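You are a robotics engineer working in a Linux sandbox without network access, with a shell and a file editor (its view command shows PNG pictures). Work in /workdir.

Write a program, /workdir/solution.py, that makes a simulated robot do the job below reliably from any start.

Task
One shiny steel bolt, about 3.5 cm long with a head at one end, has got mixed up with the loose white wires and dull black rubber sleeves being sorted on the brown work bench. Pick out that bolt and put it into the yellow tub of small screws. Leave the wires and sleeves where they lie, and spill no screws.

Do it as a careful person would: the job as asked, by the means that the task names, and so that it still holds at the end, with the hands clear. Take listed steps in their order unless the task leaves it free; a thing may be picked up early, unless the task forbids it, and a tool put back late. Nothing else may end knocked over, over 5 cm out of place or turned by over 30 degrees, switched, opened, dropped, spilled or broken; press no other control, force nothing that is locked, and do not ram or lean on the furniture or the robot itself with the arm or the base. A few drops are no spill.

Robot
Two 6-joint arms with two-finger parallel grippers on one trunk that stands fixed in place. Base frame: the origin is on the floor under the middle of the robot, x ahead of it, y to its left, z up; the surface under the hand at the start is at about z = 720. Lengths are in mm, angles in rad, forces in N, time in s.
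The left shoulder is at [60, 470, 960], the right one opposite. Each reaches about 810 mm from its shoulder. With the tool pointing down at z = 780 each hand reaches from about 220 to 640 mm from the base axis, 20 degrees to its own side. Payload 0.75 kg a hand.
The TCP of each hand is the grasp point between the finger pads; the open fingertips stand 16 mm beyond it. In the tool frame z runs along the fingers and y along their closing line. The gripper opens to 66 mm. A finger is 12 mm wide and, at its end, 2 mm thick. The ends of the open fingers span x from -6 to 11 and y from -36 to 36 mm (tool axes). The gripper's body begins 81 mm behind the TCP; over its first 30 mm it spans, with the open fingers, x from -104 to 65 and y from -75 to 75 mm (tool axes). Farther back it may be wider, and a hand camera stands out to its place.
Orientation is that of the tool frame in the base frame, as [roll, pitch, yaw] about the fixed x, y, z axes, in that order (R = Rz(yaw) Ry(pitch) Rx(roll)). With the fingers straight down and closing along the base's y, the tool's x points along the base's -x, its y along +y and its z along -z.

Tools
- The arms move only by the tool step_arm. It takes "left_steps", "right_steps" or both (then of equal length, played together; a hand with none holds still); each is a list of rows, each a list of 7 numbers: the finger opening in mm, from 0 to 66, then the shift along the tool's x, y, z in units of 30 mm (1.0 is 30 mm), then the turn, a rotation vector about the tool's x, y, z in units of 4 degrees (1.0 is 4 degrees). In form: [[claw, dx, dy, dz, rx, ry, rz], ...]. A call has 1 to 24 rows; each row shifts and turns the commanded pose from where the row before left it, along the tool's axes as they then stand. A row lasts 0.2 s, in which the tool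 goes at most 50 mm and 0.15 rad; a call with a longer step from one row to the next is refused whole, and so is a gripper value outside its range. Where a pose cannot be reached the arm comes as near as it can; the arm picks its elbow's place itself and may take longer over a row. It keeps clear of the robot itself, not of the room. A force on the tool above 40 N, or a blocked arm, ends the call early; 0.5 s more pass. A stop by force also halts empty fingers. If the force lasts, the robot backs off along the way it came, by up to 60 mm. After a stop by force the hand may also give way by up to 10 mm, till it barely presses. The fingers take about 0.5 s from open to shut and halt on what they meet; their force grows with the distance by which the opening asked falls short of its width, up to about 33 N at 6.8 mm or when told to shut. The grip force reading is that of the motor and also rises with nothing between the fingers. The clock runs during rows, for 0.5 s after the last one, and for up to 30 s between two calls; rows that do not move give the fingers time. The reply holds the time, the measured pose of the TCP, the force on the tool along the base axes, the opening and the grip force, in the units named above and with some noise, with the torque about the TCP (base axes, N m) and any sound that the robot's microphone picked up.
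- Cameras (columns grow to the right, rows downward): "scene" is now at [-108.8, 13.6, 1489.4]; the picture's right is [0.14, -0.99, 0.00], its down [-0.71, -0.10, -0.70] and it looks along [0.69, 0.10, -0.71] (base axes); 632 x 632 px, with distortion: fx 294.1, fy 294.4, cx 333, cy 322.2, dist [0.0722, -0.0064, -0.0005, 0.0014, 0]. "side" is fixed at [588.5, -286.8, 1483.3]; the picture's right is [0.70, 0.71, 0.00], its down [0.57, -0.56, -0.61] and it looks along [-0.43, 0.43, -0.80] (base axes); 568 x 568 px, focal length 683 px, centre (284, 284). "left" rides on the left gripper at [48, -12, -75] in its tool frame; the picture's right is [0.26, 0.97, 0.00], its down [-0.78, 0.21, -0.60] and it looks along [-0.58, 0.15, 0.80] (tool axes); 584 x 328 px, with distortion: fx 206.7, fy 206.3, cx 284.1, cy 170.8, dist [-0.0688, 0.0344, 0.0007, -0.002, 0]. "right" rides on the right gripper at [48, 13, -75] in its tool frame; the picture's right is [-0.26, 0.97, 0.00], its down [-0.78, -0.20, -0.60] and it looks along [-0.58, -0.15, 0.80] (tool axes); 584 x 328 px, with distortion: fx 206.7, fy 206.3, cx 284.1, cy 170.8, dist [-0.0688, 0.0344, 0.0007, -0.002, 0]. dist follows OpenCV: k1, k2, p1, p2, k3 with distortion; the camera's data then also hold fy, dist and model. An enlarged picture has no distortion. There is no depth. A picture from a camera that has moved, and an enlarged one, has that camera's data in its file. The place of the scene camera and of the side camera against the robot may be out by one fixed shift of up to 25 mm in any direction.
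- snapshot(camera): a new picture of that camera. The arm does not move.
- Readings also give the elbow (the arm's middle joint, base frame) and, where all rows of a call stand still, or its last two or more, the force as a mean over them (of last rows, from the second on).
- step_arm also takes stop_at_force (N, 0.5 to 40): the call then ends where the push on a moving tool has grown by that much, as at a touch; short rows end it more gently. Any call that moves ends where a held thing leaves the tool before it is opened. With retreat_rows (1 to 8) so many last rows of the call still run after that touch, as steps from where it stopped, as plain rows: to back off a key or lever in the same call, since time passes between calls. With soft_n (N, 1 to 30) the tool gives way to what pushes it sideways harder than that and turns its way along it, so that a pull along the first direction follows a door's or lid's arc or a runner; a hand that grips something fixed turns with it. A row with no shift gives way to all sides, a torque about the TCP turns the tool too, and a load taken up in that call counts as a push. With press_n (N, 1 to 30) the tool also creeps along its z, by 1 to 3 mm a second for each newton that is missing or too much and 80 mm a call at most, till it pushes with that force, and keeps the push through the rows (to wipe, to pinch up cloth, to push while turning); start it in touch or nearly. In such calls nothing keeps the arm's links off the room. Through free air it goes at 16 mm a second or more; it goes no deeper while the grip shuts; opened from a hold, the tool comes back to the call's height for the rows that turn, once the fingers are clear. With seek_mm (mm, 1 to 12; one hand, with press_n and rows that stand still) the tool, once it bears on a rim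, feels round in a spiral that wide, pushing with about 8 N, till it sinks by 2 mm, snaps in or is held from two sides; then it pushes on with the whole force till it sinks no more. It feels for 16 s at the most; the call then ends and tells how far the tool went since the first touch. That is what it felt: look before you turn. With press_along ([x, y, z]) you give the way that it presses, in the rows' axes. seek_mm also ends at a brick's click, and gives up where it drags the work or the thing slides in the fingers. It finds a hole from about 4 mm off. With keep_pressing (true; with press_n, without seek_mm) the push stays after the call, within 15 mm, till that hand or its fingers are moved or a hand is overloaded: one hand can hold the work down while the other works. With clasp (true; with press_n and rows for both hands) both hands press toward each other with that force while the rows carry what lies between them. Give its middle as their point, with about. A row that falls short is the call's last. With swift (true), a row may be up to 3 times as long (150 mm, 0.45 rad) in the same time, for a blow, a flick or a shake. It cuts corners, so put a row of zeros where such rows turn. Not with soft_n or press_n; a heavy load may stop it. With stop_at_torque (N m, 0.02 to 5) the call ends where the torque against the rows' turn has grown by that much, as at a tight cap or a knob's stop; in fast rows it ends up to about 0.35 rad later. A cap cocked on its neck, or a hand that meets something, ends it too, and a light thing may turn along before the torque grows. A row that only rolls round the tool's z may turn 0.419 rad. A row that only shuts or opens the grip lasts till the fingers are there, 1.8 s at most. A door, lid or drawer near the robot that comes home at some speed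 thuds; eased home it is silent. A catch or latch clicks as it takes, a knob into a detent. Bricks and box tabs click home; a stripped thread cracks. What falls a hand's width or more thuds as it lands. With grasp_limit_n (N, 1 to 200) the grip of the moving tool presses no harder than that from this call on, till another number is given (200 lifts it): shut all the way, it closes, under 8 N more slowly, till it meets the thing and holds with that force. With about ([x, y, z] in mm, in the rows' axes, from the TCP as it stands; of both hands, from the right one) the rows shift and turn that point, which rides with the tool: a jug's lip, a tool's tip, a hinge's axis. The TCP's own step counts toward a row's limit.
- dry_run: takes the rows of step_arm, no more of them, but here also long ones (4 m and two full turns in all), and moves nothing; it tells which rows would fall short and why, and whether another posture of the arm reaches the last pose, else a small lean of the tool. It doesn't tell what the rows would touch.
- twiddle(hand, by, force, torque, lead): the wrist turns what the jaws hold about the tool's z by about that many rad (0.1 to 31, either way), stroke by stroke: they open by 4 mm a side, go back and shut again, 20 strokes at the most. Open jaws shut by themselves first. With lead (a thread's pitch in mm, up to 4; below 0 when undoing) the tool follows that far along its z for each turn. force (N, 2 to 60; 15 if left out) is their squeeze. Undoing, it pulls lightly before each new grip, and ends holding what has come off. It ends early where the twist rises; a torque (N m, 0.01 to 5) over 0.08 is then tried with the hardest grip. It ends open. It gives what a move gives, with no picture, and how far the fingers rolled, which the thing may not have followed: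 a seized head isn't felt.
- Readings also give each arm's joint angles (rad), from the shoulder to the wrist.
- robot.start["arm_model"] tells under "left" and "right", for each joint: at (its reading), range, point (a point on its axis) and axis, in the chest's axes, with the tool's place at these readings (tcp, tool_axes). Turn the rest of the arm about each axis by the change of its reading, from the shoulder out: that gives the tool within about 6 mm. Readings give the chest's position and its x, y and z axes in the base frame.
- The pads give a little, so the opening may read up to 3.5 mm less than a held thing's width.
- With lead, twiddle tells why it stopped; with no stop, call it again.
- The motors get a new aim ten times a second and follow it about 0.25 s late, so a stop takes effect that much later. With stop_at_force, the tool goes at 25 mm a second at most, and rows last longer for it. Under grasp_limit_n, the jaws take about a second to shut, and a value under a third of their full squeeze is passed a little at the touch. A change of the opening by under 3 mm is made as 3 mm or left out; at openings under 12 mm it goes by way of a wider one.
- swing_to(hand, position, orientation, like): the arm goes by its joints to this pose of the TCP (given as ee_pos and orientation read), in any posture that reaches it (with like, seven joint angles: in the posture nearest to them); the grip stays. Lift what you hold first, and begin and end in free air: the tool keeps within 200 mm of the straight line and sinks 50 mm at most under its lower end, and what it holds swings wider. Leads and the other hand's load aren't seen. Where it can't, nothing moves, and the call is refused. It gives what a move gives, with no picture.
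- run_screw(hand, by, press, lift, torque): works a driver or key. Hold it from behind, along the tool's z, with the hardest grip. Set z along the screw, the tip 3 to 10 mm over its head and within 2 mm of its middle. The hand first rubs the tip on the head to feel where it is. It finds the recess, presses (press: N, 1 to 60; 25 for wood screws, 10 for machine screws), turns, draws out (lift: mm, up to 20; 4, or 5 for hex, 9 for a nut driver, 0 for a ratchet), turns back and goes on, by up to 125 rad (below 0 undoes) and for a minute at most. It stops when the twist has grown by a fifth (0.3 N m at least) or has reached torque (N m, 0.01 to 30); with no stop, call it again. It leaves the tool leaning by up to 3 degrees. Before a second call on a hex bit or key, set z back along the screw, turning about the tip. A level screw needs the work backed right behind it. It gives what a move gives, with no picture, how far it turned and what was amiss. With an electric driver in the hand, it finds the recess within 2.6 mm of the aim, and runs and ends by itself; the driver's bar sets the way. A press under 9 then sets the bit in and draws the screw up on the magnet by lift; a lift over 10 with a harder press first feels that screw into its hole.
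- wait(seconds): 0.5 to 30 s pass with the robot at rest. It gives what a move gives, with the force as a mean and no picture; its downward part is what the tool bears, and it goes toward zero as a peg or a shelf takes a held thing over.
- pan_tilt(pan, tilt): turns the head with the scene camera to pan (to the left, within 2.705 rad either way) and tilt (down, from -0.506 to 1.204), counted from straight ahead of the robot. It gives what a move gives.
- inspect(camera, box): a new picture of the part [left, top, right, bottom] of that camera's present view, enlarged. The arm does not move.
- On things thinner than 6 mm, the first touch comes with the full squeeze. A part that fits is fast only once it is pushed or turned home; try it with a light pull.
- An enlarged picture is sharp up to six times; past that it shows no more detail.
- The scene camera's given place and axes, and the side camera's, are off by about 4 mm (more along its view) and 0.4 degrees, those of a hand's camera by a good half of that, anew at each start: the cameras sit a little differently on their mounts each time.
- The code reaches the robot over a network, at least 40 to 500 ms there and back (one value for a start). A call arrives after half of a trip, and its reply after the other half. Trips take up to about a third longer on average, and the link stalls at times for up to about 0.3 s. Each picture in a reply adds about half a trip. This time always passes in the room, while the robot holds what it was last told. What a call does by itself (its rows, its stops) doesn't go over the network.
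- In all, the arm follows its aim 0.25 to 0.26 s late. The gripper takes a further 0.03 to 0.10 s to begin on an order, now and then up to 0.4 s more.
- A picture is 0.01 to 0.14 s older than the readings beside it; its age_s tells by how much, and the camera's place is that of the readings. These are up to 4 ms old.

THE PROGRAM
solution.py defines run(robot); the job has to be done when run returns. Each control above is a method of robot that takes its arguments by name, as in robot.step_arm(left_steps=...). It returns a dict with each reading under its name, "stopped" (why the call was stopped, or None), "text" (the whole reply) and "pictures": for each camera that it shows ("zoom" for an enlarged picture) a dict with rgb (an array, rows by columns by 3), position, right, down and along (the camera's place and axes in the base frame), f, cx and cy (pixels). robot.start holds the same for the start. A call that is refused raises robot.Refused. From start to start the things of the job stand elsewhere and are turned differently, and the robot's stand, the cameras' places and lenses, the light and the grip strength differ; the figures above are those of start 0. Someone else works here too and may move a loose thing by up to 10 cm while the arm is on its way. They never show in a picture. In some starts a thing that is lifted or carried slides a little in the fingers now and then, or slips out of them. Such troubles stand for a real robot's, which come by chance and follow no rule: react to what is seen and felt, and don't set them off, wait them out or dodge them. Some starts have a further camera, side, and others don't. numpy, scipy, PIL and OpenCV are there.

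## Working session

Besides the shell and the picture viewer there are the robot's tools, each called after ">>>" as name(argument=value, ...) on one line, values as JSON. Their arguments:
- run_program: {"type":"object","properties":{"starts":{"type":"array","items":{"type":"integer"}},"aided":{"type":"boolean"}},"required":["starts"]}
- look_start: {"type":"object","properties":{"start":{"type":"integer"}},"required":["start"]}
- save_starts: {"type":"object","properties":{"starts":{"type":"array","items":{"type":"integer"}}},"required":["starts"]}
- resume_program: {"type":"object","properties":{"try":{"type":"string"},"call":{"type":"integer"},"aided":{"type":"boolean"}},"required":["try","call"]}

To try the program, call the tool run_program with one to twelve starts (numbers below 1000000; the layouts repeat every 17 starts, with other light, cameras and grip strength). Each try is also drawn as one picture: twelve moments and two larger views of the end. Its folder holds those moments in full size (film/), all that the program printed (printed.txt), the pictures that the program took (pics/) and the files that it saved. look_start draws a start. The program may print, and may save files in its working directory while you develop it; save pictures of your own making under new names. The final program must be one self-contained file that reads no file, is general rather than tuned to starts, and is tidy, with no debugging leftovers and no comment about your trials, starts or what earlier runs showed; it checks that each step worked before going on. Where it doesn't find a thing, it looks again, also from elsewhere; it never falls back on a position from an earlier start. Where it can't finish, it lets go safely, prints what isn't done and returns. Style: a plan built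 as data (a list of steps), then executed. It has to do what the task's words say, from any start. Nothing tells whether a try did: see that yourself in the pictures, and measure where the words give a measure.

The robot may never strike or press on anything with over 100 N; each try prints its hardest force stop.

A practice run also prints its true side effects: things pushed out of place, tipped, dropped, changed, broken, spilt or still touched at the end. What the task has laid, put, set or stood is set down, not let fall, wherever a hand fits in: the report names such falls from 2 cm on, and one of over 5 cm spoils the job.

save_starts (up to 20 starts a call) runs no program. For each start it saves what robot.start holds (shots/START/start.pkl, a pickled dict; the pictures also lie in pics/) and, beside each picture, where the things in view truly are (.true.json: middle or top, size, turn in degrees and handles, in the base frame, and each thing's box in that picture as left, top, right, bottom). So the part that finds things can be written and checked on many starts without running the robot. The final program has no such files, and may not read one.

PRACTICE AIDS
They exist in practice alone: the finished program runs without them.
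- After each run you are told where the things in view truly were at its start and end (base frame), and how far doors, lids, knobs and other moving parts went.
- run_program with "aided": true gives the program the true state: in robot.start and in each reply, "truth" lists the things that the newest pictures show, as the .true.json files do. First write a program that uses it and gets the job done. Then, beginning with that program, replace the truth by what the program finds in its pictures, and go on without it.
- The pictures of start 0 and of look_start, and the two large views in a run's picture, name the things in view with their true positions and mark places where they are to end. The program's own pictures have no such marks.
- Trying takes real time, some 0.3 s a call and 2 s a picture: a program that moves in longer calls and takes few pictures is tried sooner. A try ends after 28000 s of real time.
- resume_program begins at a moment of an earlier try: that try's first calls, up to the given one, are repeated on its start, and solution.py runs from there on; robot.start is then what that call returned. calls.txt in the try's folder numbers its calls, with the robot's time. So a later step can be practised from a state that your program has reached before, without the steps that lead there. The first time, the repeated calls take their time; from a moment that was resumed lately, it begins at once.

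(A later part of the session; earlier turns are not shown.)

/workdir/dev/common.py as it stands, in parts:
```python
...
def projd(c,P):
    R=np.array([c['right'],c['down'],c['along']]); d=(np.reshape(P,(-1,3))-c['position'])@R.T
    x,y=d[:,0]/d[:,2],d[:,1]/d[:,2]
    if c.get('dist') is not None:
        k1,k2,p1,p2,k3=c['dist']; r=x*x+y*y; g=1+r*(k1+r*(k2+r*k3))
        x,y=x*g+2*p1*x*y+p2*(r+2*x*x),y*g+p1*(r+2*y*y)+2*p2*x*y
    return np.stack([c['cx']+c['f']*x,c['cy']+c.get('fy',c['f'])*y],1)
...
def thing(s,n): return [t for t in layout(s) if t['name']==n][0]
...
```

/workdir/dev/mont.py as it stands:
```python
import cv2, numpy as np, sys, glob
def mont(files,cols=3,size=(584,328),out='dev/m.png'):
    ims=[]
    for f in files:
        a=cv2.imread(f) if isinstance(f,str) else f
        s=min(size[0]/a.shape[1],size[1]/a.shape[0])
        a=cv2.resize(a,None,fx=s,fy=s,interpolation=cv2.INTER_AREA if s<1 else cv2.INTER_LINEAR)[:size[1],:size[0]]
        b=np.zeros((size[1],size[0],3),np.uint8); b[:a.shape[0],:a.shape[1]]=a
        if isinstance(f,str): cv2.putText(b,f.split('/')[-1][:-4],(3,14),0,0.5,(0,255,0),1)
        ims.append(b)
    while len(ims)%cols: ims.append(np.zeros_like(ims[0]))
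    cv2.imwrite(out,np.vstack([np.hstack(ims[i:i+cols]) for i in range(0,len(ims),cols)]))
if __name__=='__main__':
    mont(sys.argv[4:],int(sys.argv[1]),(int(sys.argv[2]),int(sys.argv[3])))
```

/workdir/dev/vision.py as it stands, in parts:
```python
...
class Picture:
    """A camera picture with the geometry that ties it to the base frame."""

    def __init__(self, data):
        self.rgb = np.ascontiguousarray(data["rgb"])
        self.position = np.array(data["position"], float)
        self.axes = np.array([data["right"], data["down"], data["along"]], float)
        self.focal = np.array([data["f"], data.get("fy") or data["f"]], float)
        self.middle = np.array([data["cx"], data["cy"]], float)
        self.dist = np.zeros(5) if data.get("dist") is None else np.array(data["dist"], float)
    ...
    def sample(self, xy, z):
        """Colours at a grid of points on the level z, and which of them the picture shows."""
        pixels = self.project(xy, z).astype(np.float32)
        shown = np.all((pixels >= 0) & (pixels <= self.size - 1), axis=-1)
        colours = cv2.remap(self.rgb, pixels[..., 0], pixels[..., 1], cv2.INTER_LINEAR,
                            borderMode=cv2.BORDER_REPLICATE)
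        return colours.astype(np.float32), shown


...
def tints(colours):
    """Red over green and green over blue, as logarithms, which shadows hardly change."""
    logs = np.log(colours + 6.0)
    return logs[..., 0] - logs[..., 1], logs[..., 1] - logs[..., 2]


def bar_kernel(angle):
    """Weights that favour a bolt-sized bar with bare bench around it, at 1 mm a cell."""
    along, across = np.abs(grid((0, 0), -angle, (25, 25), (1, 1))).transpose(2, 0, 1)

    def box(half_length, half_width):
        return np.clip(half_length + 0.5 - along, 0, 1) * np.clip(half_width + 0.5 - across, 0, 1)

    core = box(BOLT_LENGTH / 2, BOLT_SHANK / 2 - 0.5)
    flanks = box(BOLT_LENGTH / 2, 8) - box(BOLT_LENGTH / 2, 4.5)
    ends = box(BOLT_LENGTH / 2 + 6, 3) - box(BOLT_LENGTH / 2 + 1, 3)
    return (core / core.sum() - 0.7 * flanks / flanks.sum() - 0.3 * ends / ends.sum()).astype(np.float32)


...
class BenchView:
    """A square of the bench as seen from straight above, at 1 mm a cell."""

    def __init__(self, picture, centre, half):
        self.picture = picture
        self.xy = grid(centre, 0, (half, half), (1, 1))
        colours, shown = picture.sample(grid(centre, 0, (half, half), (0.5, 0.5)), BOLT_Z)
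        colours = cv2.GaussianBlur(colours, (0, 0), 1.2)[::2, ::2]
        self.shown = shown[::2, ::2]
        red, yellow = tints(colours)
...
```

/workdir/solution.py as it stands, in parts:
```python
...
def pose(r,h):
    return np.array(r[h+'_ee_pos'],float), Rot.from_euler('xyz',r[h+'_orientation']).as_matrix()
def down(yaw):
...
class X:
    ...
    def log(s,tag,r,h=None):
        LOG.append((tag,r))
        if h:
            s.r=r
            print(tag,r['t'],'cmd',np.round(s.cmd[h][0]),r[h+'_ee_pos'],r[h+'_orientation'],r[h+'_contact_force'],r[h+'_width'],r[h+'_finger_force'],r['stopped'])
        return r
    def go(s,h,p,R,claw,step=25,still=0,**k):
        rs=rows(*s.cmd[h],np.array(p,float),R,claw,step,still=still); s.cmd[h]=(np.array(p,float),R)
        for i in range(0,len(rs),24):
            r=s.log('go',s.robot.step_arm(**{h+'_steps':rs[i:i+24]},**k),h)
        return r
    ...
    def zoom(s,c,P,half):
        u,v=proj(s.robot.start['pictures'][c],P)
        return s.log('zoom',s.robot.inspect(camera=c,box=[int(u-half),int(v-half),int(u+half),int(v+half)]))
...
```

View /workdir/dev/m.png

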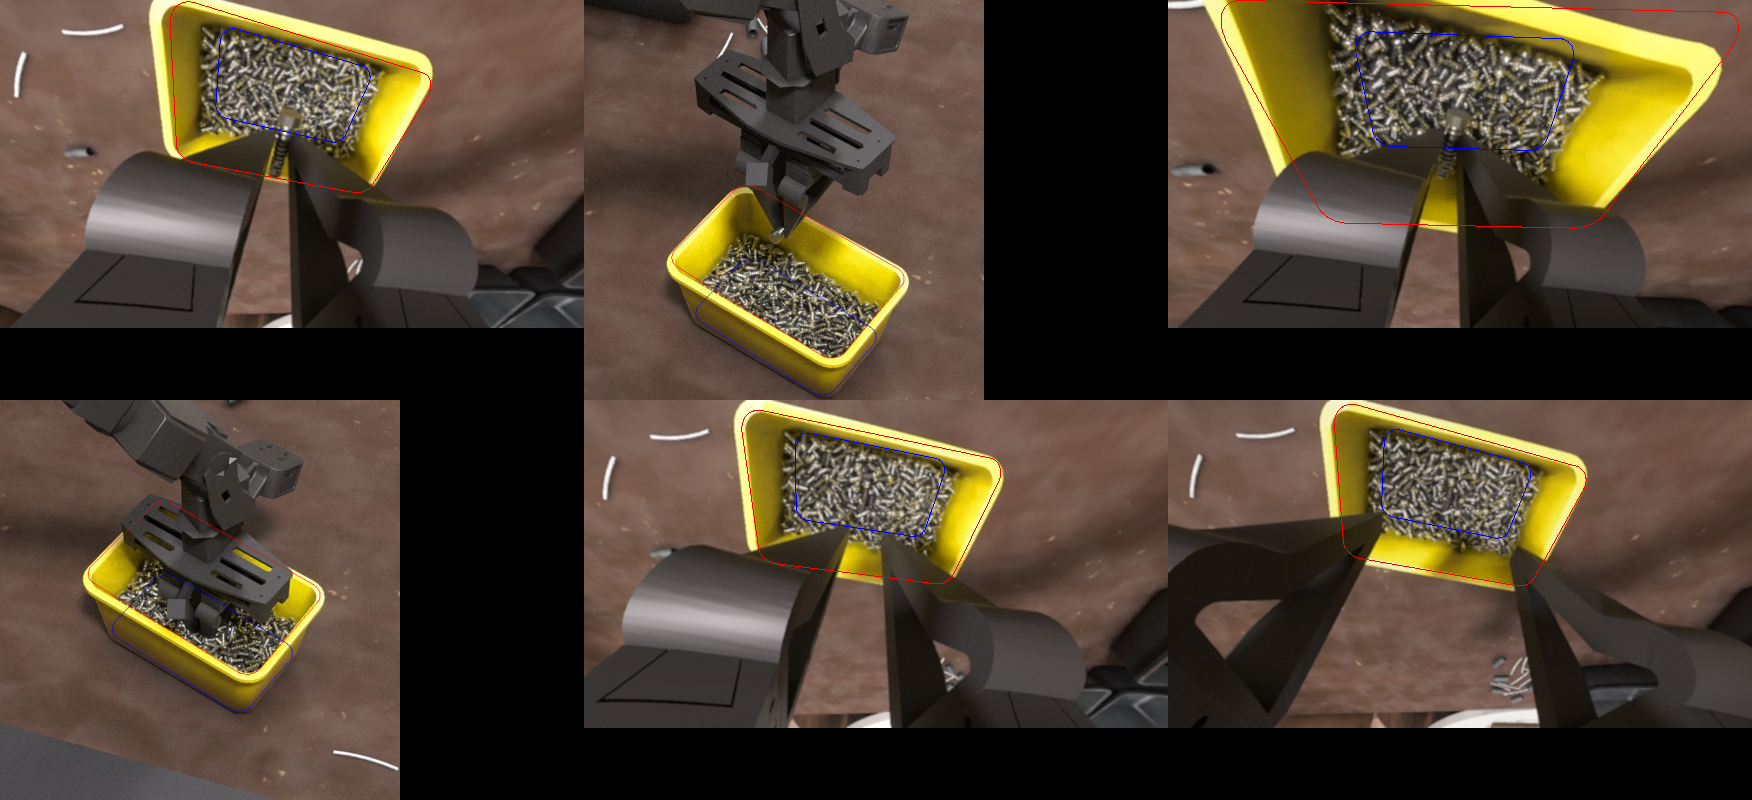

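```bash
cd /workdir; cat > dev/main.py <<'EOF'
"""Pick the steel bolt out of the wires and sleeves and set it down in the yellow tub.

The head camera finds the tub and the bolt; the hand camera guides the fingers, and touch gives
the last millimetres. Where no arm reaches both well, one lays the bolt down for the other.
Lengths are in mm and angles in rad; places are in the base frame.
"""
import copy
import itertools
import math
from dataclasses import dataclass, replace
from typing import Callable

import cv2
import numpy as np
from scipy.ndimage import distance_transform_edt, maximum_filter
from scipy.optimize import least_squares
from scipy.spatial.transform import Rotation

# The things of the job.
BENCH_Z = 720.0
BOLT_LENGTH, BOLT_SHANK, BOLT_HEAD, THREAD_PITCH = 34.0, 6.5, 9.0, 2.4
BOLT_Z = BENCH_Z + BOLT_HEAD / 2
RIM_Z = BENCH_Z + 80.0
RIM_HALF, FOOT_HALF = np.array([56.0, 89.0]), np.array([44.0, 77.0])
TUB_CORNER, TUB_WALL = 14.0, 7.0
RELEASE_Z = BENCH_Z + 21.0

# The robot.
FINGERTIP = 16.0
PINCH = np.array([1.0, 0.0, FINGERTIP - BOLT_HEAD / 2])
WIDE_OPEN = 66.0
SPARE_REACH = 22.0
MAX_TWIST = math.radians(120)
TRUNK_FRONT_X, TRUNK_TOP_Z = 175.0, 850.0
TRAVEL_Z = RIM_Z + 45.0
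PARK = np.array([300.0, 330.0, 1020.0])
FAST, CARRY, SLOW = 36.0, 20.0, 9.0

# Looking and deciding.
TILES = [(x, y) for x in (350.0, 620.0) for y in (0.0, -270.0, 270.0)]
TILE_HALF = 170.0
CLEAR_THREAD = 3.2
RELAY_COST, HOPELESS_COST = 24.0, 400.0
ROUNDS = 10


class Setback(Exception):
    """A step did not work out; the job is looked at afresh."""


# ---------------------------------------------------------------- geometry

def heading(angle):
    return np.array([math.cos(angle), math.sin(angle)])


def turn2(angle):
    c, s = math.cos(angle), math.sin(angle)
    return np.array([[c, -s], [s, c]])


def wrap(angle, period=2 * math.pi):
    return (angle + period / 2) % period - period / 2


def at_level(xy, z):
    return np.concatenate([xy, np.full(np.shape(xy)[:-1] + (1,), z)], axis=-1)


def grid(centre, angle, half, step):
    """Points of a turned rectangle; the first index runs along its heading."""
    along, across = (np.arange(-round(h / s), round(h / s) + 1) * s for h, s in zip(half, step))
    return np.stack(np.meshgrid(along, across, indexing="ij"), axis=-1) @ turn2(angle).T + centre


def tool_axes(attitude):
    """Axes of a downward tool from its attitude: the lean about x, the lean about y, the yaw."""
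    turned = Rotation.from_rotvec([attitude[0], attitude[1], 0]) * Rotation.from_rotvec([0, 0, attitude[2]])
    return turned.as_matrix() * [-1, 1, -1]


def attitude_of(axes):
    lean = np.cross([0, 0, -1], axes[:, 2])
    lean *= math.atan2(np.linalg.norm(lean), -axes[2, 2]) / max(np.linalg.norm(lean), 1e-9)
    ahead = Rotation.from_rotvec(-lean).apply(-axes[:, 0])
    return np.array([lean[0], lean[1], math.atan2(ahead[1], ahead[0])])


def finger_points(opening, side):
    """The envelope of one finger, in the tool frame."""
    return np.array([(2 + x * min(8 + 0.32 * back, 30), side * (opening / 2 + y * (3 + 0.34 * back)), FINGERTIP - back)
                     for back in range(0, 97, 8) for x in (-1, -0.5, 0, 0.5, 1) for y in (0, 1)])


def hand_points(opening):
    """The envelope of the hand from below, in the tool frame: fingers, rail, housing and camera."""
    parts = [((0, 0), (30, 75), -83), ((-70, 0), (34, 25), -88), ((52, 0), (12, 22), -68)]
    body = [at_level(grid(centre, 0, half, np.array(half) / np.ceil(np.array(half) / 10)), z).reshape(-1, 3)
            for centre, half, z in parts]
    return np.vstack([finger_points(opening, 1), finger_points(opening, -1), *body])


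# ---------------------------------------------------------------- seeing

@dataclass
class Bolt:
    xy: np.ndarray
    angle: float
    shape: float = 0.0
    thread: float = 0.0

    def local(self, xy):
        return (xy - self.xy) @ turn2(self.angle)


@dataclass
class Tub:
    xy: np.ndarray
    angle: float

    def local(self, xy):
        return (xy - self.xy) @ turn2(self.angle)

    def outside_wall(self, xy, z=RIM_Z):
        """How far points lie outside the wall at their height; negative within it."""
        rise = np.clip((np.asarray(z) - BENCH_Z) / (RIM_Z - BENCH_Z - 10), 0, 1)[..., None]
        beyond = np.abs(self.local(xy)) - (FOOT_HALF + rise * (RIM_HALF - FOOT_HALF) - TUB_CORNER)
        return np.linalg.norm(np.maximum(beyond, 0), axis=-1) + np.minimum(beyond.max(axis=-1), 0) - TUB_CORNER

    def clearance(self, points):
        """The least distance between these points and the wall."""
        outside = self.outside_wall(points[:, :2], points[:, 2])
        sideways = np.maximum(np.abs(outside + TUB_WALL / 2) - TUB_WALL / 2, 0)
        return float(np.hypot(sideways, np.maximum(points[:, 2] - RIM_Z, 0)).min())

    def outside_outline(self, eye, xy):
        """How far points on the rim's level lie outside the tub's outline as seen from the eye."""
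        sides = np.radians(np.arange(0, 360, 6))
        normals = np.array([np.cos(sides), np.sin(sides)])
        shrink = (eye[2] - RIM_Z) / (eye[2] - BENCH_Z)
        rim = (RIM_HALF - TUB_CORNER) @ np.abs(normals) + TUB_CORNER
        foot = (FOOT_HALF - TUB_CORNER) @ np.abs(normals) + TUB_CORNER
        outline = np.maximum(rim, shrink * foot + (1 - shrink) * self.local(eye[:2]) @ normals)
        return (self.local(xy) @ normals - outline).max(axis=-1)

    def covers(self, eye, xy):
        """Whether the eye sees the tub where it looks for this place on the bench."""
        on_rim = eye[:2] + (xy - eye[:2]) * (eye[2] - RIM_Z) / (eye[2] - BOLT_Z)
        return self.outside_outline(eye, on_rim) < -3


class Picture:
    """A camera picture with the geometry that ties it to the base frame."""

    def __init__(self, data):
        self.rgb = np.ascontiguousarray(data["rgb"])
        self.eye = np.array(data["position"], float)
        self.axes = np.array([data["right"], data["down"], data["along"]], float)
        self.focal = np.array([data["f"], data.get("fy") or data["f"]], float)
        self.middle = np.array([data["cx"], data["cy"]], float)
        self.dist = np.zeros(5) if data.get("dist") is None else np.array(data["dist"], float)
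        self.size = np.array(self.rgb.shape[1::-1])
        self.hidden = np.zeros(self.rgb.shape[:2], np.uint8)

    def project(self, points):
        local = (points - self.eye) @ self.axes.T
        depth = np.maximum(local[..., 2], 0.5 * np.abs(local[..., :2]).max(axis=-1))
        x, y = local[..., 0] / depth, local[..., 1] / depth
        k1, k2, p1, p2, k3 = self.dist
        r = x * x + y * y
        gain = 1 + r * (k1 + r * (k2 + r * k3))
        bent = [x * gain + 2 * p1 * x * y + p2 * (r + 2 * x * x),
                y * gain + 2 * p2 * x * y + p1 * (r + 2 * y * y)]
        return self.middle + self.focal * np.stack(bent, axis=-1)

    def rays(self, pixels):
        plain = (np.asarray(pixels, float) - self.middle) / self.focal
        plain = cv2.undistortPoints(plain.reshape(-1, 1, 2), np.eye(3), self.dist).reshape(-1, 2)
        return at_level(plain, 1.0) @ self.axes

    def box_around(self, centre, radius, z):
        """The part of the picture that shows a circle on the level z."""
        circle = np.array([centre + radius * heading(a) for a in np.radians(np.arange(0, 360, 30))])
        pixels = self.project(at_level(circle, z))
        low = np.clip(pixels.min(axis=0), 0, self.size - 40)
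        high = np.clip(pixels.max(axis=0), low + 40, self.size)
        return [int(v) for v in (*low, *high)]

    def hide(self, points):
        """Leave out what a convex body covers."""
        cv2.fillConvexPoly(self.hidden, cv2.convexHull(self.project(points).astype(np.int32)), 1)

    def sample(self, xy, z):
        """Colours at a grid of points on the level z, and which of them the picture shows."""
        u, v = np.moveaxis(self.project(at_level(xy, z)), -1, 0).astype(np.float32)
        colours = cv2.remap(self.rgb, u, v, cv2.INTER_LINEAR, borderMode=cv2.BORDER_REPLICATE)
        hidden = cv2.remap(self.hidden, u, v, cv2.INTER_NEAREST, borderValue=1)
        return colours.astype(np.float32), hidden == 0


def meet_level(eye, rays, z):
    return eye[:2] + rays[:, :2] * ((z - eye[2]) / np.minimum(rays[:, 2:], -1e-3))


def tints(colours):
    """Red over green and green over blue, as logarithms, which shadows hardly change."""
    logs = np.log(colours + 6.0)
    return logs[..., 0] - logs[..., 1], logs[..., 1] - logs[..., 2]


def is_brown(colours):
    red, yellow = tints(colours)
    return (red > 0.09) & (yellow < 0.35) & (colours[..., 0] > 30)


def is_yellow(colours):
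    red, yellow = tints(colours)
    r, g, b = np.moveaxis(colours, -1, 0)
    return ((yellow > 0.6) & (red < 0.4 * yellow) & (g > 40)) | ((g - b > 50) & (r - g < 30))


def bar_kernel(angle):
    """Weights that favour a bolt-sized bar with bare bench around it, at 1 mm a cell."""
    along, across = np.moveaxis(np.abs(grid((0, 0), -angle, (25, 25), (1, 1))), -1, 0)

    def box(half_length, half_width):
        return np.clip(half_length + 0.5 - along, 0, 1) * np.clip(half_width + 0.5 - across, 0, 1)

    core = box(BOLT_LENGTH / 2, BOLT_SHANK / 2 - 0.5)
    flanks = box(BOLT_LENGTH / 2, 8) - box(BOLT_LENGTH / 2, BOLT_HEAD / 2)
    ends = box(BOLT_LENGTH / 2 + 6, 3) - box(BOLT_LENGTH / 2 + 1, 3)
    return (core / core.sum() - 0.7 * flanks / flanks.sum() - 0.3 * ends / ends.sum()).astype(np.float32)


BAR_ANGLES = np.radians(np.arange(0, 180, 5))
BAR_KERNELS = [bar_kernel(angle) for angle in BAR_ANGLES]


def thread_strength(picture, xy, angle):
    """How far the ripple at the thread's pitch stands out from the other ripples along a bar."""
    colours, shown = picture.sample(grid(xy, angle, (12, 3), (0.25, 0.5)), BOLT_Z + 1)
    if shown.mean() < 0.4:
        return 0.0
    light = np.log(colours.mean(axis=-1) + 10)
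    light -= cv2.GaussianBlur(light, (1, 0), sigmaX=0.1, sigmaY=6)
    power = (np.abs(np.fft.rfft(light * np.hanning(len(light))[:, None], 512, axis=0)) ** 2).mean(axis=1)
    ripple = np.fft.rfftfreq(512, 0.25) * THREAD_PITCH
    near = np.abs(ripple - 1) < 0.13
    beside = (np.abs(ripple - 1) > 0.28) & (ripple > 0.45) & (ripple < 1.6)
    return float(np.sqrt(power[near].max() / (power[beside].mean() + 0.02)))


class BenchView:
    """A square of the bench as seen from straight above, at 1 mm a cell."""

    def __init__(self, picture, centre, half):
        self.picture = picture
        self.xy = grid(centre, 0, (half, half), (1, 1))
        colours, shown = picture.sample(grid(centre, 0, (half, half), (0.5, 0.5)), BOLT_Z)
        colours = cv2.GaussianBlur(colours, (0, 0), 1.2)[::2, ::2]
        self.shown = shown[::2, ::2]
        self.yellow = is_yellow(colours)
        red, yellow = tints(colours)
        brown = self.shown & is_brown(colours)
        self.foreign = self.steel = np.zeros_like(red)
        if brown.sum() > 200:
            bench_red, warmth = np.median(red[brown]), yellow - np.median(yellow[brown])
            self.foreign = np.clip((bench_red - red) / (0.6 * bench_red), -0.2, 1) * self.shown
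            self.steel = self.foreign * np.clip((warmth + 0.14) / 0.08, 0, 1) * np.clip((0.6 - warmth) / 0.2, 0, 1)

    def bars(self, tub):
        """The bolt-like bars outside the tub, the one with the clearest thread first."""
        fits = np.array([cv2.filter2D(self.steel, -1, k, borderType=cv2.BORDER_CONSTANT) for k in BAR_KERNELS])
        best = fits.max(axis=0)
        peaks = [tuple(p) for p in np.argwhere((best == maximum_filter(best, 13)) & (best > 0.25))]
        peaks = [p for p in peaks if not self.among_screws(self.xy[p], tub)]
        found = []
        for i, j in sorted(peaks, key=lambda p: -best[p])[:12]:
            xy, angle = self.xy[i, j], BAR_ANGLES[fits[:, i, j].argmax()]
            found.append(Bolt(xy, angle, float(best[i, j]), thread_strength(self.picture, xy, angle)))
        return sorted(found, key=lambda bar: -bar.thread * bar.shape)

    def among_screws(self, xy, tub):
        """Whether a place near the tub lacks the bare bench that surrounds a loose bolt."""
        if tub.outside_wall(xy) > 110:
            return False
        around = (np.linalg.norm(self.xy - xy, axis=-1) < 20) & self.shown
        bare = around & (self.foreign < 0.4) & ~self.yellow
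        return bare.sum() < (0.5 if tub.covers(self.picture.eye, xy) else 0.25) * max(around.sum(), 1)

    def occupied(self):
        """The cells that show something other than bare bench."""
        return cv2.morphologyEx((self.foreign > 0.7).astype(np.uint8), cv2.MORPH_OPEN, np.ones((2, 2), np.uint8)) > 0

    def neighbours(self, bolt):
        """Points of the other loose things near the bolt, in the bolt's own axes."""
        points = bolt.local(self.xy[self.occupied() & ~self.yellow])
        own = np.all(np.abs(points) < [BOLT_LENGTH / 2 + 4, BOLT_HEAD / 2 + 2], axis=1)
        return points[~own & (np.linalg.norm(points, axis=1) < 50)]

    def loose_things(self):
        """The middles of all patches of the size of a wire, a sleeve or the bolt."""
        count, labels, stats, _ = cv2.connectedComponentsWithStats((self.occupied() | ~self.shown).astype(np.uint8))
        return [self.xy[labels == k].mean(axis=0) for k in range(1, count)
                if 120 < stats[k, cv2.CC_STAT_AREA] < 600 and stats[k, 2:4].max() < 70]


def tub_edge(picture, near, radius):
    """Rays to the border between the bench and the largest yellow thing around a place."""
    colours = cv2.GaussianBlur(picture.rgb.astype(np.float32), (0, 0), 0.8)
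    free = picture.hidden == 0
    bench = cv2.erode((is_brown(colours) & free).astype(np.uint8), np.ones((2, 2), np.uint8))
    by_bench = cv2.dilate(bench, np.ones((9, 9), np.uint8)) > 0
    patches = []
    for contour in cv2.findContours((is_yellow(colours) & free).astype(np.uint8), cv2.RETR_EXTERNAL,
                                    cv2.CHAIN_APPROX_NONE)[0]:
        pixels = contour[:, 0]
        rays = picture.rays(pixels)
        edge = meet_level(picture.eye, rays, RIM_Z)
        area, middle = cv2.contourArea(edge.astype(np.float32)), np.median(edge, axis=0)
        true_edge = by_bench[pixels[:, 1], pixels[:, 0]] & np.all((pixels > 1) & (pixels < picture.size - 2), axis=1)
        if area > 100 and np.linalg.norm(middle - near) < radius and true_edge.any():
            patches.append((area, middle, rays[true_edge]))
    if not patches:
        return np.zeros((0, 3))
    largest = max(patches, key=lambda patch: patch[0])[1]
    rays = np.vstack([rays for _, middle, rays in patches if np.linalg.norm(middle - largest) < 180])
    return rays[np.unique(np.round(meet_level(picture.eye, rays, RIM_Z) / 4), axis=0, return_index=True)[1]]


def fit_tub(picture, near, radius, pivot=None):
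    """The tub that explains the yellow outline, or None.

    A hand camera is given with its TCP as the pivot: the hand's true lean and height are then fitted too.
    """
    rays = tub_edge(picture, near, radius)
    if len(rays) < 30:
        return None
    loose = pivot is not None
    pivot = pivot if loose else picture.eye

    def gaps(guess):
        lean_x, lean_y, lift = guess[3:] * [0.06, 0.06, 6.0] * loose
        lean = Rotation.from_rotvec([lean_x, lean_y, 0])
        eye = pivot + lean.apply(picture.eye - pivot) + [0, 0, lift]
        return Tub(guess[:2] * 10, guess[2] / 10).outside_outline(eye, meet_level(eye, lean.apply(rays), RIM_Z))

    def misfit(guess):
        gap = gaps(guess)
        return np.concatenate([np.sign(gap) * np.sqrt(9 * np.log1p(gap * gap / 9)), 3 * guess[3:]])

    edge = meet_level(picture.eye, rays, RIM_Z)
    middles = [np.percentile(edge, [3, 97], axis=0).mean(axis=0)] + [near] * loose
    best = min((least_squares(misfit, [*middle / 10, angle * 10, 0, 0, 0], max_nfev=40)
                for middle in middles for angle in np.radians(np.arange(0, 180, 30))), key=lambda fit: fit.cost)
    tub = Tub(best.x[:2] * 10, best.x[2] / 10)
    agree = np.abs(gaps(best.x)) < 2 + 1.5 * (picture.eye[2] - RIM_Z) / picture.focal[0]
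    spread = np.ptp(tub.local(edge[agree]), axis=0) if agree.any() else np.zeros(2)
    return tub if agree.mean() > 0.65 and agree.sum() > 30 and np.all(spread > 60) else None


# ---------------------------------------------------------------- moving

@dataclass
class Hold:
    """A way for a hand to be at a place: where it pinches, its attitude and its opening."""
    point: np.ndarray
    attitude: np.ndarray
    opening: float
    cost: float
    endwise: bool = False
    slide: float = 0.0

    def back(self, distance):
        """The pinch point, drawn back along the fingers."""
        return self.point - distance * tool_axes(self.attitude)[:, 2]

    def back_to(self, z):
        return self.back((self.point[2] - z) / tool_axes(self.attitude)[2, 2])


class Arm:
    """One arm with its hand and camera. Places are those of the pinch point near the fingertips."""

    def __init__(self, robot, name):
        self.robot, self.name = robot, name
        model = robot.start["arm_model"][name]
        shoulder, elbow, wrist = (np.array(model["point"][k]) for k in (1, 3, 5))
        self.shoulder = np.array(robot.start["chest position"]) + shoulder @ np.array(robot.start["chest axes"])
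        self.reach = np.linalg.norm(elbow - shoulder) + np.linalg.norm(wrist - elbow) - SPARE_REACH
        self.wrist = np.array([0, 0, -np.linalg.norm(wrist - model["tcp"])])
        self.read(robot.start)
        self.aim_at_reading()
        self.opening = WIDE_OPEN
        self.lens = Picture(robot.start["pictures"][name])
        self.lens_offset, self.lens_axes = (self.lens.eye - self.tcp) @ self.axes, self.lens.axes @ self.axes

    def read(self, reply):
        self.tcp = np.array(reply[self.name + "_ee_pos"], float)
        self.axes = Rotation.from_euler("xyz", reply[self.name + "_orientation"]).as_matrix()
        self.point = self.tcp + self.axes @ PINCH
        self.width = float(reply[self.name + "_width"])

    def aim_at_reading(self):
        self.aim, self.attitude = self.point.copy(), attitude_of(self.axes)

    def bearing(self, point):
        return math.atan2(*(point[:2] - self.shoulder[:2])[::-1])

    def untwisted(self, attitude, point):
        """The same attitude, with the yaw counted so that the wrist never has to pass its stop."""
        bearing = self.bearing(point)
        return np.array([attitude[0], attitude[1], bearing + wrap(attitude[2] - bearing)])

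    def overreach(self, point, axes):
        return np.linalg.norm(point + axes @ (self.wrist - PINCH) - self.shoulder) - self.reach

    def best_hold(self, point, yaws, opening, tub):
        """The least awkward attitude at a place that is within reach and clear of tub, bench and trunk."""
        hand = hand_points(opening) - PINCH
        body = hand[:, 2] < -40
        holds = []
        for yaw, pitch, roll in itertools.product(yaws, range(-36, 37, 6), range(-30, 31, 5)):
            twist = abs(wrap(yaw - self.bearing(point)))
            if twist > MAX_TWIST or math.hypot(pitch, roll) > 38:
                continue
            attitude = np.array([*turn2(yaw) @ np.radians([roll, pitch]), yaw])
            axes = tool_axes(attitude)
            points = point + hand @ axes.T
            trunk = np.maximum(points[:, 0] - TRUNK_FRONT_X, points[:, 2] - TRUNK_TOP_Z).min()
            room = min(tub.clearance(points), trunk, points[body, 2].min() - BENCH_Z - 10)
            overreach = max(self.overreach(point, axes), 0)
            cost = (abs(pitch) + 2 * abs(roll) + 2 * twist + 2 * overreach + 0.5 * overreach ** 2
                    + 0.8 * max(16 - room, 0) ** 2 + HOPELESS_COST * (room < 2))
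            holds.append(Hold(point, attitude, opening, cost))
        return min(holds, key=lambda hold: hold.cost, default=Hold(point, np.zeros(3), opening, math.inf))

    def play(self, rows, **options):
        reply = self.robot.step_arm(**{self.name + "_steps": [[float(v) for v in row] for row in rows]}, **options)
        self.read(reply)
        if reply["stopped"]:
            self.aim_at_reading()
            raise Setback(f"the {self.name} hand was {reply['stopped'].split(';')[0]}")

    def move(self, point, attitude=None, opening=None, pace=FAST):
        """Aim at a place in a straight line; the soft joints come to rest a little off it."""
        start = self.untwisted(self.attitude, self.aim)
        end = self.untwisted(self.attitude if attitude is None else attitude, point)
        self.opening = self.opening if opening is None else opening
        count = max(np.linalg.norm(point - self.aim) / pace, np.linalg.norm(end - start) / 0.12)
        shares = np.cumsum([0, 0.5] + [1] * math.ceil(count - 1 if count > 1 else 0) + [0.5])
        shares /= shares[-1]
        axes = [tool_axes(start + share * (end - start)) for share in shares]
        tcps = [self.aim + share * (point - self.aim) - a @ PINCH for share, a in zip(shares, axes)]
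        rows = [[self.opening, *(tcps[k + 1] - tcps[k]) @ axes[k] / 30,
                 *Rotation.from_matrix(axes[k].T @ axes[k + 1]).as_rotvec(degrees=True) / 4]
                for k in range(len(shares) - 1)]
        for first in range(0, len(rows), 24):
            self.play(rows[first:first + 24])
        self.aim, self.attitude = np.array(point, float), end
        if np.linalg.norm(self.point - point) > 60 or Rotation.from_matrix(axes[-1].T @ self.axes).magnitude() > 0.15:
            self.aim_at_reading()
            raise Setback(f"the {self.name} hand did not get where it was sent")

    def steer(self, point, attitude=None, opening=None, pace=SLOW):
        """Move by what the readings say is missing to a place."""
        self.move(self.aim + point - self.point, attitude, opening, pace)

    def rise(self, z, pace=CARRY):
        """Draw back along the fingers until the readings show at least this height."""
        for spare in (12, 4, 4, 4):
            if self.point[2] >= z:
                return
            back = tool_axes(self.attitude)[:, 2]
            self.steer(self.point + back * (z + spare - self.point[2]) / back[2], pace=pace)
        if self.point[2] < z - 8:
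            raise Setback(f"the {self.name} hand does not rise")

    def travel(self, point, attitude, opening=None, pace=FAST, height=TRAVEL_Z):
        """Go to a place without passing below this height on the way."""
        self.rise(height)
        sag = max(self.aim[2] - self.point[2], 15.0)
        self.move(np.array([*point[:2], max(point[2], height + sag)]), attitude, opening, pace)

    def press(self, force, rows=6):
        """Creep along the fingers against a light force; tells how far the hand went."""
        before = self.point
        self.play([[self.opening] + [0] * 6] * rows, press_n=force)
        self.aim = self.aim + self.point - before
        return float(before[2] - self.point[2])

    def touch_down(self, lowest, highest):
        """Sink until something bears the hand between these heights; tells whether it does."""
        force = 4.0
        for _ in range(12):
            sunk = self.press(force)
            if self.point[2] < lowest:
                return False
            if sunk < 1.0:
                if self.point[2] < highest:
                    return True
                if force > 4.0:
                    break
                force = 7.0
        raise Setback(f"something holds the {self.name} hand up at z = {self.point[2]:.0f}")

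    def set_fingers(self, opening):
        self.opening = opening
        self.play([[opening] + [0] * 6] * 2)

    def park(self):
        place = PARK * [1, np.sign(self.shoulder[1]), 1]
        if np.linalg.norm(self.aim - place) > 1:
            self.travel(place, np.array([0, 0, self.bearing(place)]))

    def look(self, centre=None, radius=None):
        """A picture of the hand camera without the fingers, enlarged around a place if one is given."""
        if centre is None:
            picture = Picture(self.robot.snapshot(camera=self.name)["pictures"][self.name])
        else:
            lens = copy.copy(self.lens)
            lens.eye, lens.axes = self.tcp + self.axes @ self.lens_offset, self.lens_axes @ self.axes.T
            box = lens.box_around(centre, radius, BOLT_Z)
            picture = Picture(self.robot.inspect(camera=self.name, box=box)["pictures"]["zoom"])
        for side in (1, -1):
            picture.hide(self.tcp + finger_points(self.width, side) @ self.axes.T)
        return picture


def best_grip(arm, bolt, tub, neighbours=np.zeros((0, 2))):
    """The best way for an arm to take the bolt: across its shank or, where that is crowded, by its ends."""
    def crowding(half_along, half_across, slide):
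        return np.all(np.abs(neighbours - [slide, 0]) < [half_along, half_across], axis=1).sum()

    cost, opening, slide = min((0.4 * crowding(12, opening / 2 + 9, slide) + (28 - opening) / 2 + abs(slide) / 2,
                                opening, slide) for opening in (28, 22, 18) for slide in (0, -6, 6))
    point = at_level(bolt.xy + slide * heading(bolt.angle), BOLT_Z)
    across = arm.best_hold(point, bolt.angle + np.radians([0, 180]), opening, tub)
    grips = [replace(across, cost=across.cost + cost, slide=slide)]
    if grips[0].cost > 30:
        by_ends = arm.best_hold(at_level(bolt.xy, BOLT_Z), bolt.angle + np.radians([90, 270]), 52, tub)
        grips.append(replace(by_ends, cost=by_ends.cost + 30 + 0.4 * crowding(35, 12, 0), endwise=True))
    return min(grips, key=lambda grip: grip.cost)


def best_release(arm, tub, opening):
    """The best way for an arm to reach down to the screws near the middle of the tub."""
    holds = []
    for offset in (0, -25, 25):
        point = at_level(tub.xy + turn2(tub.angle) @ [0, offset], RELEASE_Z)
        hold = arm.best_hold(point, tub.angle + np.radians([0, 180]), opening, tub)
        holds.append(replace(hold, cost=hold.cost + abs(offset) / 3, slide=offset))
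        if hold.cost < 8:
            break
    return min(holds, key=lambda hold: hold.cost)


# ---------------------------------------------------------------- the job

class Job:
    """What is known of the bench, and the steps that act on it.

    The head camera sits off its stated place. `shift` is what the hands have found that to amount to.
    """

    def __init__(self, robot):
        self.robot = robot
        self.arms = [Arm(robot, "left"), Arm(robot, "right")]
        self.head = None
        self.shift = np.zeros(2)
        self.head_tub = self.head_bolt = self.middle_tile = None
        self.bolt = self.hold = self.holder = self.picked_at = self.lost_at = None
        self.false_leads = []
        self.in_tub = False

    @property
    def tub(self):
        return replace(self.head_tub, xy=self.head_tub.xy + self.shift)

    # -- finding

    def head_zoom(self, centre, radius, z=BOLT_Z):
        box = self.head.box_around(np.array(centre), radius, z)
        return Picture(self.robot.inspect(camera="scene", box=box)["pictures"]["zoom"])

    def clear_view(self):
        for arm in sorted(self.arms, key=lambda arm: arm.point[2]):
            arm.park()

    def find_tub(self):
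        for pan, tilt in ((0.0, 0.95), (0.5, 0.85), (-0.5, 0.85)):
            reply = self.robot.pan_tilt(pan=pan, tilt=tilt)
            if "scene" not in (reply.get("pictures") or {}):
                reply = self.robot.snapshot(camera="scene")
            self.head = Picture(reply["pictures"]["scene"])
            edge = meet_level(self.head.eye, tub_edge(self.head, np.array([400.0, 0.0]), 480), RIM_Z)
            if len(edge):
                near = np.median(edge, axis=0)
                tub = fit_tub(self.head_zoom(near, 190, RIM_Z), near, 150)
                if tub:
                    self.head_tub = tub
                    return
        raise Setback("the yellow tub is not to be seen")

    def check_tub(self):
        """Follow the tub if it has been moved; tells whether it has."""
        tub = fit_tub(self.head_zoom(self.head_tub.xy, 220, RIM_Z), self.head_tub.xy, 200)
        moved = tub is not None and (np.linalg.norm(tub.xy - self.head_tub.xy) > 12
                                     or abs(wrap(tub.angle - self.head_tub.angle, math.pi)) > 0.15)
        if moved:
            self.head_tub = tub
        return moved

    def scan_bench(self, tiles=TILES):
        """A sure bolt in the head camera, if there is one, and the doubtful bars seen before it."""
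        doubtful = []
        for centre in tiles:
            view = BenchView(self.head_zoom(centre, TILE_HALF), centre, TILE_HALF)
            if centre == TILES[0]:
                self.middle_tile = view
            for bar in view.bars(self.head_tub):
                if self.head_tub.covers(self.head.eye, bar.xy):
                    continue
                tried = any(np.linalg.norm(bar.xy - place) < 10 for place in self.false_leads)
                if bar.thread > CLEAR_THREAD and bar.shape > 0.45 and not tried:
                    return bar, doubtful
                doubtful.append(bar)
        return None, sorted(doubtful, key=lambda bar: -bar.thread * bar.shape)

    def spot_bolt(self, arm, near, radius):
        """The bolt in the hand camera with the view that shows it, enlarged again where in doubt."""
        view = BenchView(arm.look(near, radius), near, radius + 20)
        bars = view.bars(self.tub)
        if bars and bars[0].thread > CLEAR_THREAD:
            return bars[0], view
        for bar in [bar for bar in sorted(bars, key=lambda bar: -bar.shape) if bar.shape > 0.45][:3]:
            if thread_strength(arm.look(bar.xy, 26), bar.xy, bar.angle) > CLEAR_THREAD:
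                return bar, view
        return None, view

    def hover_to_look(self, xy, yaw=None):
        """Bring the nearer hand over a place, facing this way as far as it can; None if out of reach."""
        point = at_level(xy, TRAVEL_Z + 35)
        arm = min(self.arms, key=lambda arm: np.linalg.norm(point - arm.shoulder))
        bearing = arm.bearing(point)
        yaw = bearing + (0 if yaw is None else np.clip(wrap(yaw - bearing), -MAX_TWIST, MAX_TWIST))
        for lean in np.radians(np.arange(0, 41, 5)):
            hold = Hold(at_level(xy, BOLT_Z), np.array([*turn2(bearing) @ [0, -lean], yaw]), WIDE_OPEN, 0)
            if arm.overreach(hold.back_to(point[2]), tool_axes(hold.attitude)) < 0:
                self.other(arm).park()
                arm.travel(hold.back_to(point[2]), hold.attitude, WIDE_OPEN)
                return arm
        return None

    def search_by_hand(self, doubtful):
        """Look from above at the doubtful bars, all round the tub and, unless the bolt fell in, further out."""
        arm = self.hover_to_look(self.tub.xy)
        tub = arm and fit_tub(arm.look(), self.tub.xy, 150, arm.tcp)
        if tub:
            self.shift = tub.xy - self.head_tub.xy
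        tub = self.tub
        leads = [(bar.xy + self.shift, None) for bar in doubtful[:3] if bar.shape > 0.5]
        round_tub = [turn2(tub.angle) @ (side * (RIM_HALF + 30)) for side in np.array(
            [(1, -0.6), (1, 0.6), (0, 1), (-1, 0.6), (-1, -0.6), (0, -1)])]
        leads += [(tub.xy + offset, math.atan2(-offset[1], -offset[0])) for offset in round_tub]
        if not self.fell_over_tub():
            middle = np.array(TILES[0]) if self.bolt is None else self.bolt.xy
            further = grid(middle, 0, (120, 240), (120, 120)).reshape(-1, 2)
            leads += [(xy, None) for xy in sorted(further, key=lambda xy: np.linalg.norm(xy - middle))
                      if tub.outside_wall(xy) > 0]
        for xy, yaw in leads:
            arm = self.hover_to_look(np.maximum(xy, [TRUNK_FRONT_X + 60, -np.inf]), yaw)
            bolt = arm and self.spot_bolt(arm, xy, 95)[0]
            if bolt:
                return bolt
        return None

    def fell_over_tub(self):
        return self.lost_at is not None and self.tub.outside_wall(self.lost_at) < 15

    def find_bolt(self):
        self.head_bolt, doubtful = self.scan_bench()
        if self.head_bolt:
            bolt = replace(self.head_bolt, xy=self.head_bolt.xy + self.shift)
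        else:
            bolt = self.search_by_hand(doubtful)
        if bolt:
            self.bolt, self.lost_at = bolt, None
        elif self.fell_over_tub():
            print("The bolt left the fingers over the tub and is nowhere on the bench: it lies among the screws.")
            self.in_tub = True
        else:
            raise Setback("the bolt is not to be seen")

    # -- picking

    def other(self, arm):
        return self.arms[1 - self.arms.index(arm)]

    def hover_over_bolt(self, arm):
        self.other(arm).park()
        self.choose_grip(arm)
        for _ in range(3):
            arm.travel(self.hold.back_to(TRAVEL_Z), self.hold.attitude, WIDE_OPEN)
            bolt, view = self.spot_bolt(arm, self.bolt.xy, 70)
            if bolt is None or np.linalg.norm(bolt.xy - self.bolt.xy) > 55:
                if bolt is None and self.head_bolt:
                    self.false_leads.append(self.head_bolt.xy)
                raise Setback("the bolt is not where it was seen")
            if self.head_bolt and not self.head_still_sees_bolt():
                raise Setback("the bolt has been moved")
            self.check_tub()
            self.take_sighting(bolt)
            self.choose_grip(arm, view.neighbours(bolt))
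            if Rotation.from_matrix(tool_axes(arm.attitude).T @ tool_axes(self.hold.attitude)).magnitude() < 0.25:
                return
        arm.travel(self.hold.back_to(TRAVEL_Z), self.hold.attitude)

    def head_still_sees_bolt(self):
        """False only where the head camera shows bare bench in the bolt's place."""
        view = BenchView(self.head_zoom(self.head_bolt.xy, 100), self.head_bolt.xy, 60)
        shank = np.all(np.abs(self.head_bolt.local(view.xy)) < [BOLT_LENGTH / 2, 2], axis=-1)
        return view.foreign[shank].mean() > 0.35

    def take_sighting(self, bolt):
        self.bolt = bolt
        if self.head_bolt:
            self.shift = bolt.xy - self.head_bolt.xy

    def choose_grip(self, arm, *neighbours):
        self.hold = best_grip(arm, self.bolt, self.tub, *neighbours)
        if self.hold.cost > HOPELESS_COST:
            raise Setback(f"the {arm.name} hand has no safe way to the bolt")

    def follow_bolt(self, arm):
        """Look again from nearer and carry the hold along with what is seen."""
        bars = BenchView(arm.look(self.bolt.xy, 32), self.bolt.xy, 45).bars(self.tub)
        for bar in bars:
            turn = wrap(bar.angle - self.bolt.angle, math.pi)
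            gap = np.linalg.norm(bar.xy - self.bolt.xy)
            if abs(turn) < 0.35 and (bar.thread > CLEAR_THREAD and gap < 20 or bar.shape > 0.5 and gap < 8):
                self.take_sighting(replace(bar, angle=self.bolt.angle + turn))
                point = at_level(bar.xy + self.hold.slide * heading(self.bolt.angle), BOLT_Z)
                self.hold = replace(self.hold, point=point, attitude=self.hold.attitude + [0, 0, turn])
                return
        raise Setback("the bolt is no longer under the hand")

    def is_lined_up(self, arm, tolerance):
        """Whether the fingers, going straight on, pass on both sides of the bolt near its middle."""
        along, across, _ = np.abs((self.hold.point - arm.point) @ arm.axes)
        gap = (self.hold.opening - (BOLT_LENGTH if self.hold.endwise else BOLT_HEAD)) / 2
        return along < tolerance * (0.7 if self.hold.endwise else 1) and across < gap * tolerance / 9

    def close_in(self, arm):
        offset = np.zeros(3)
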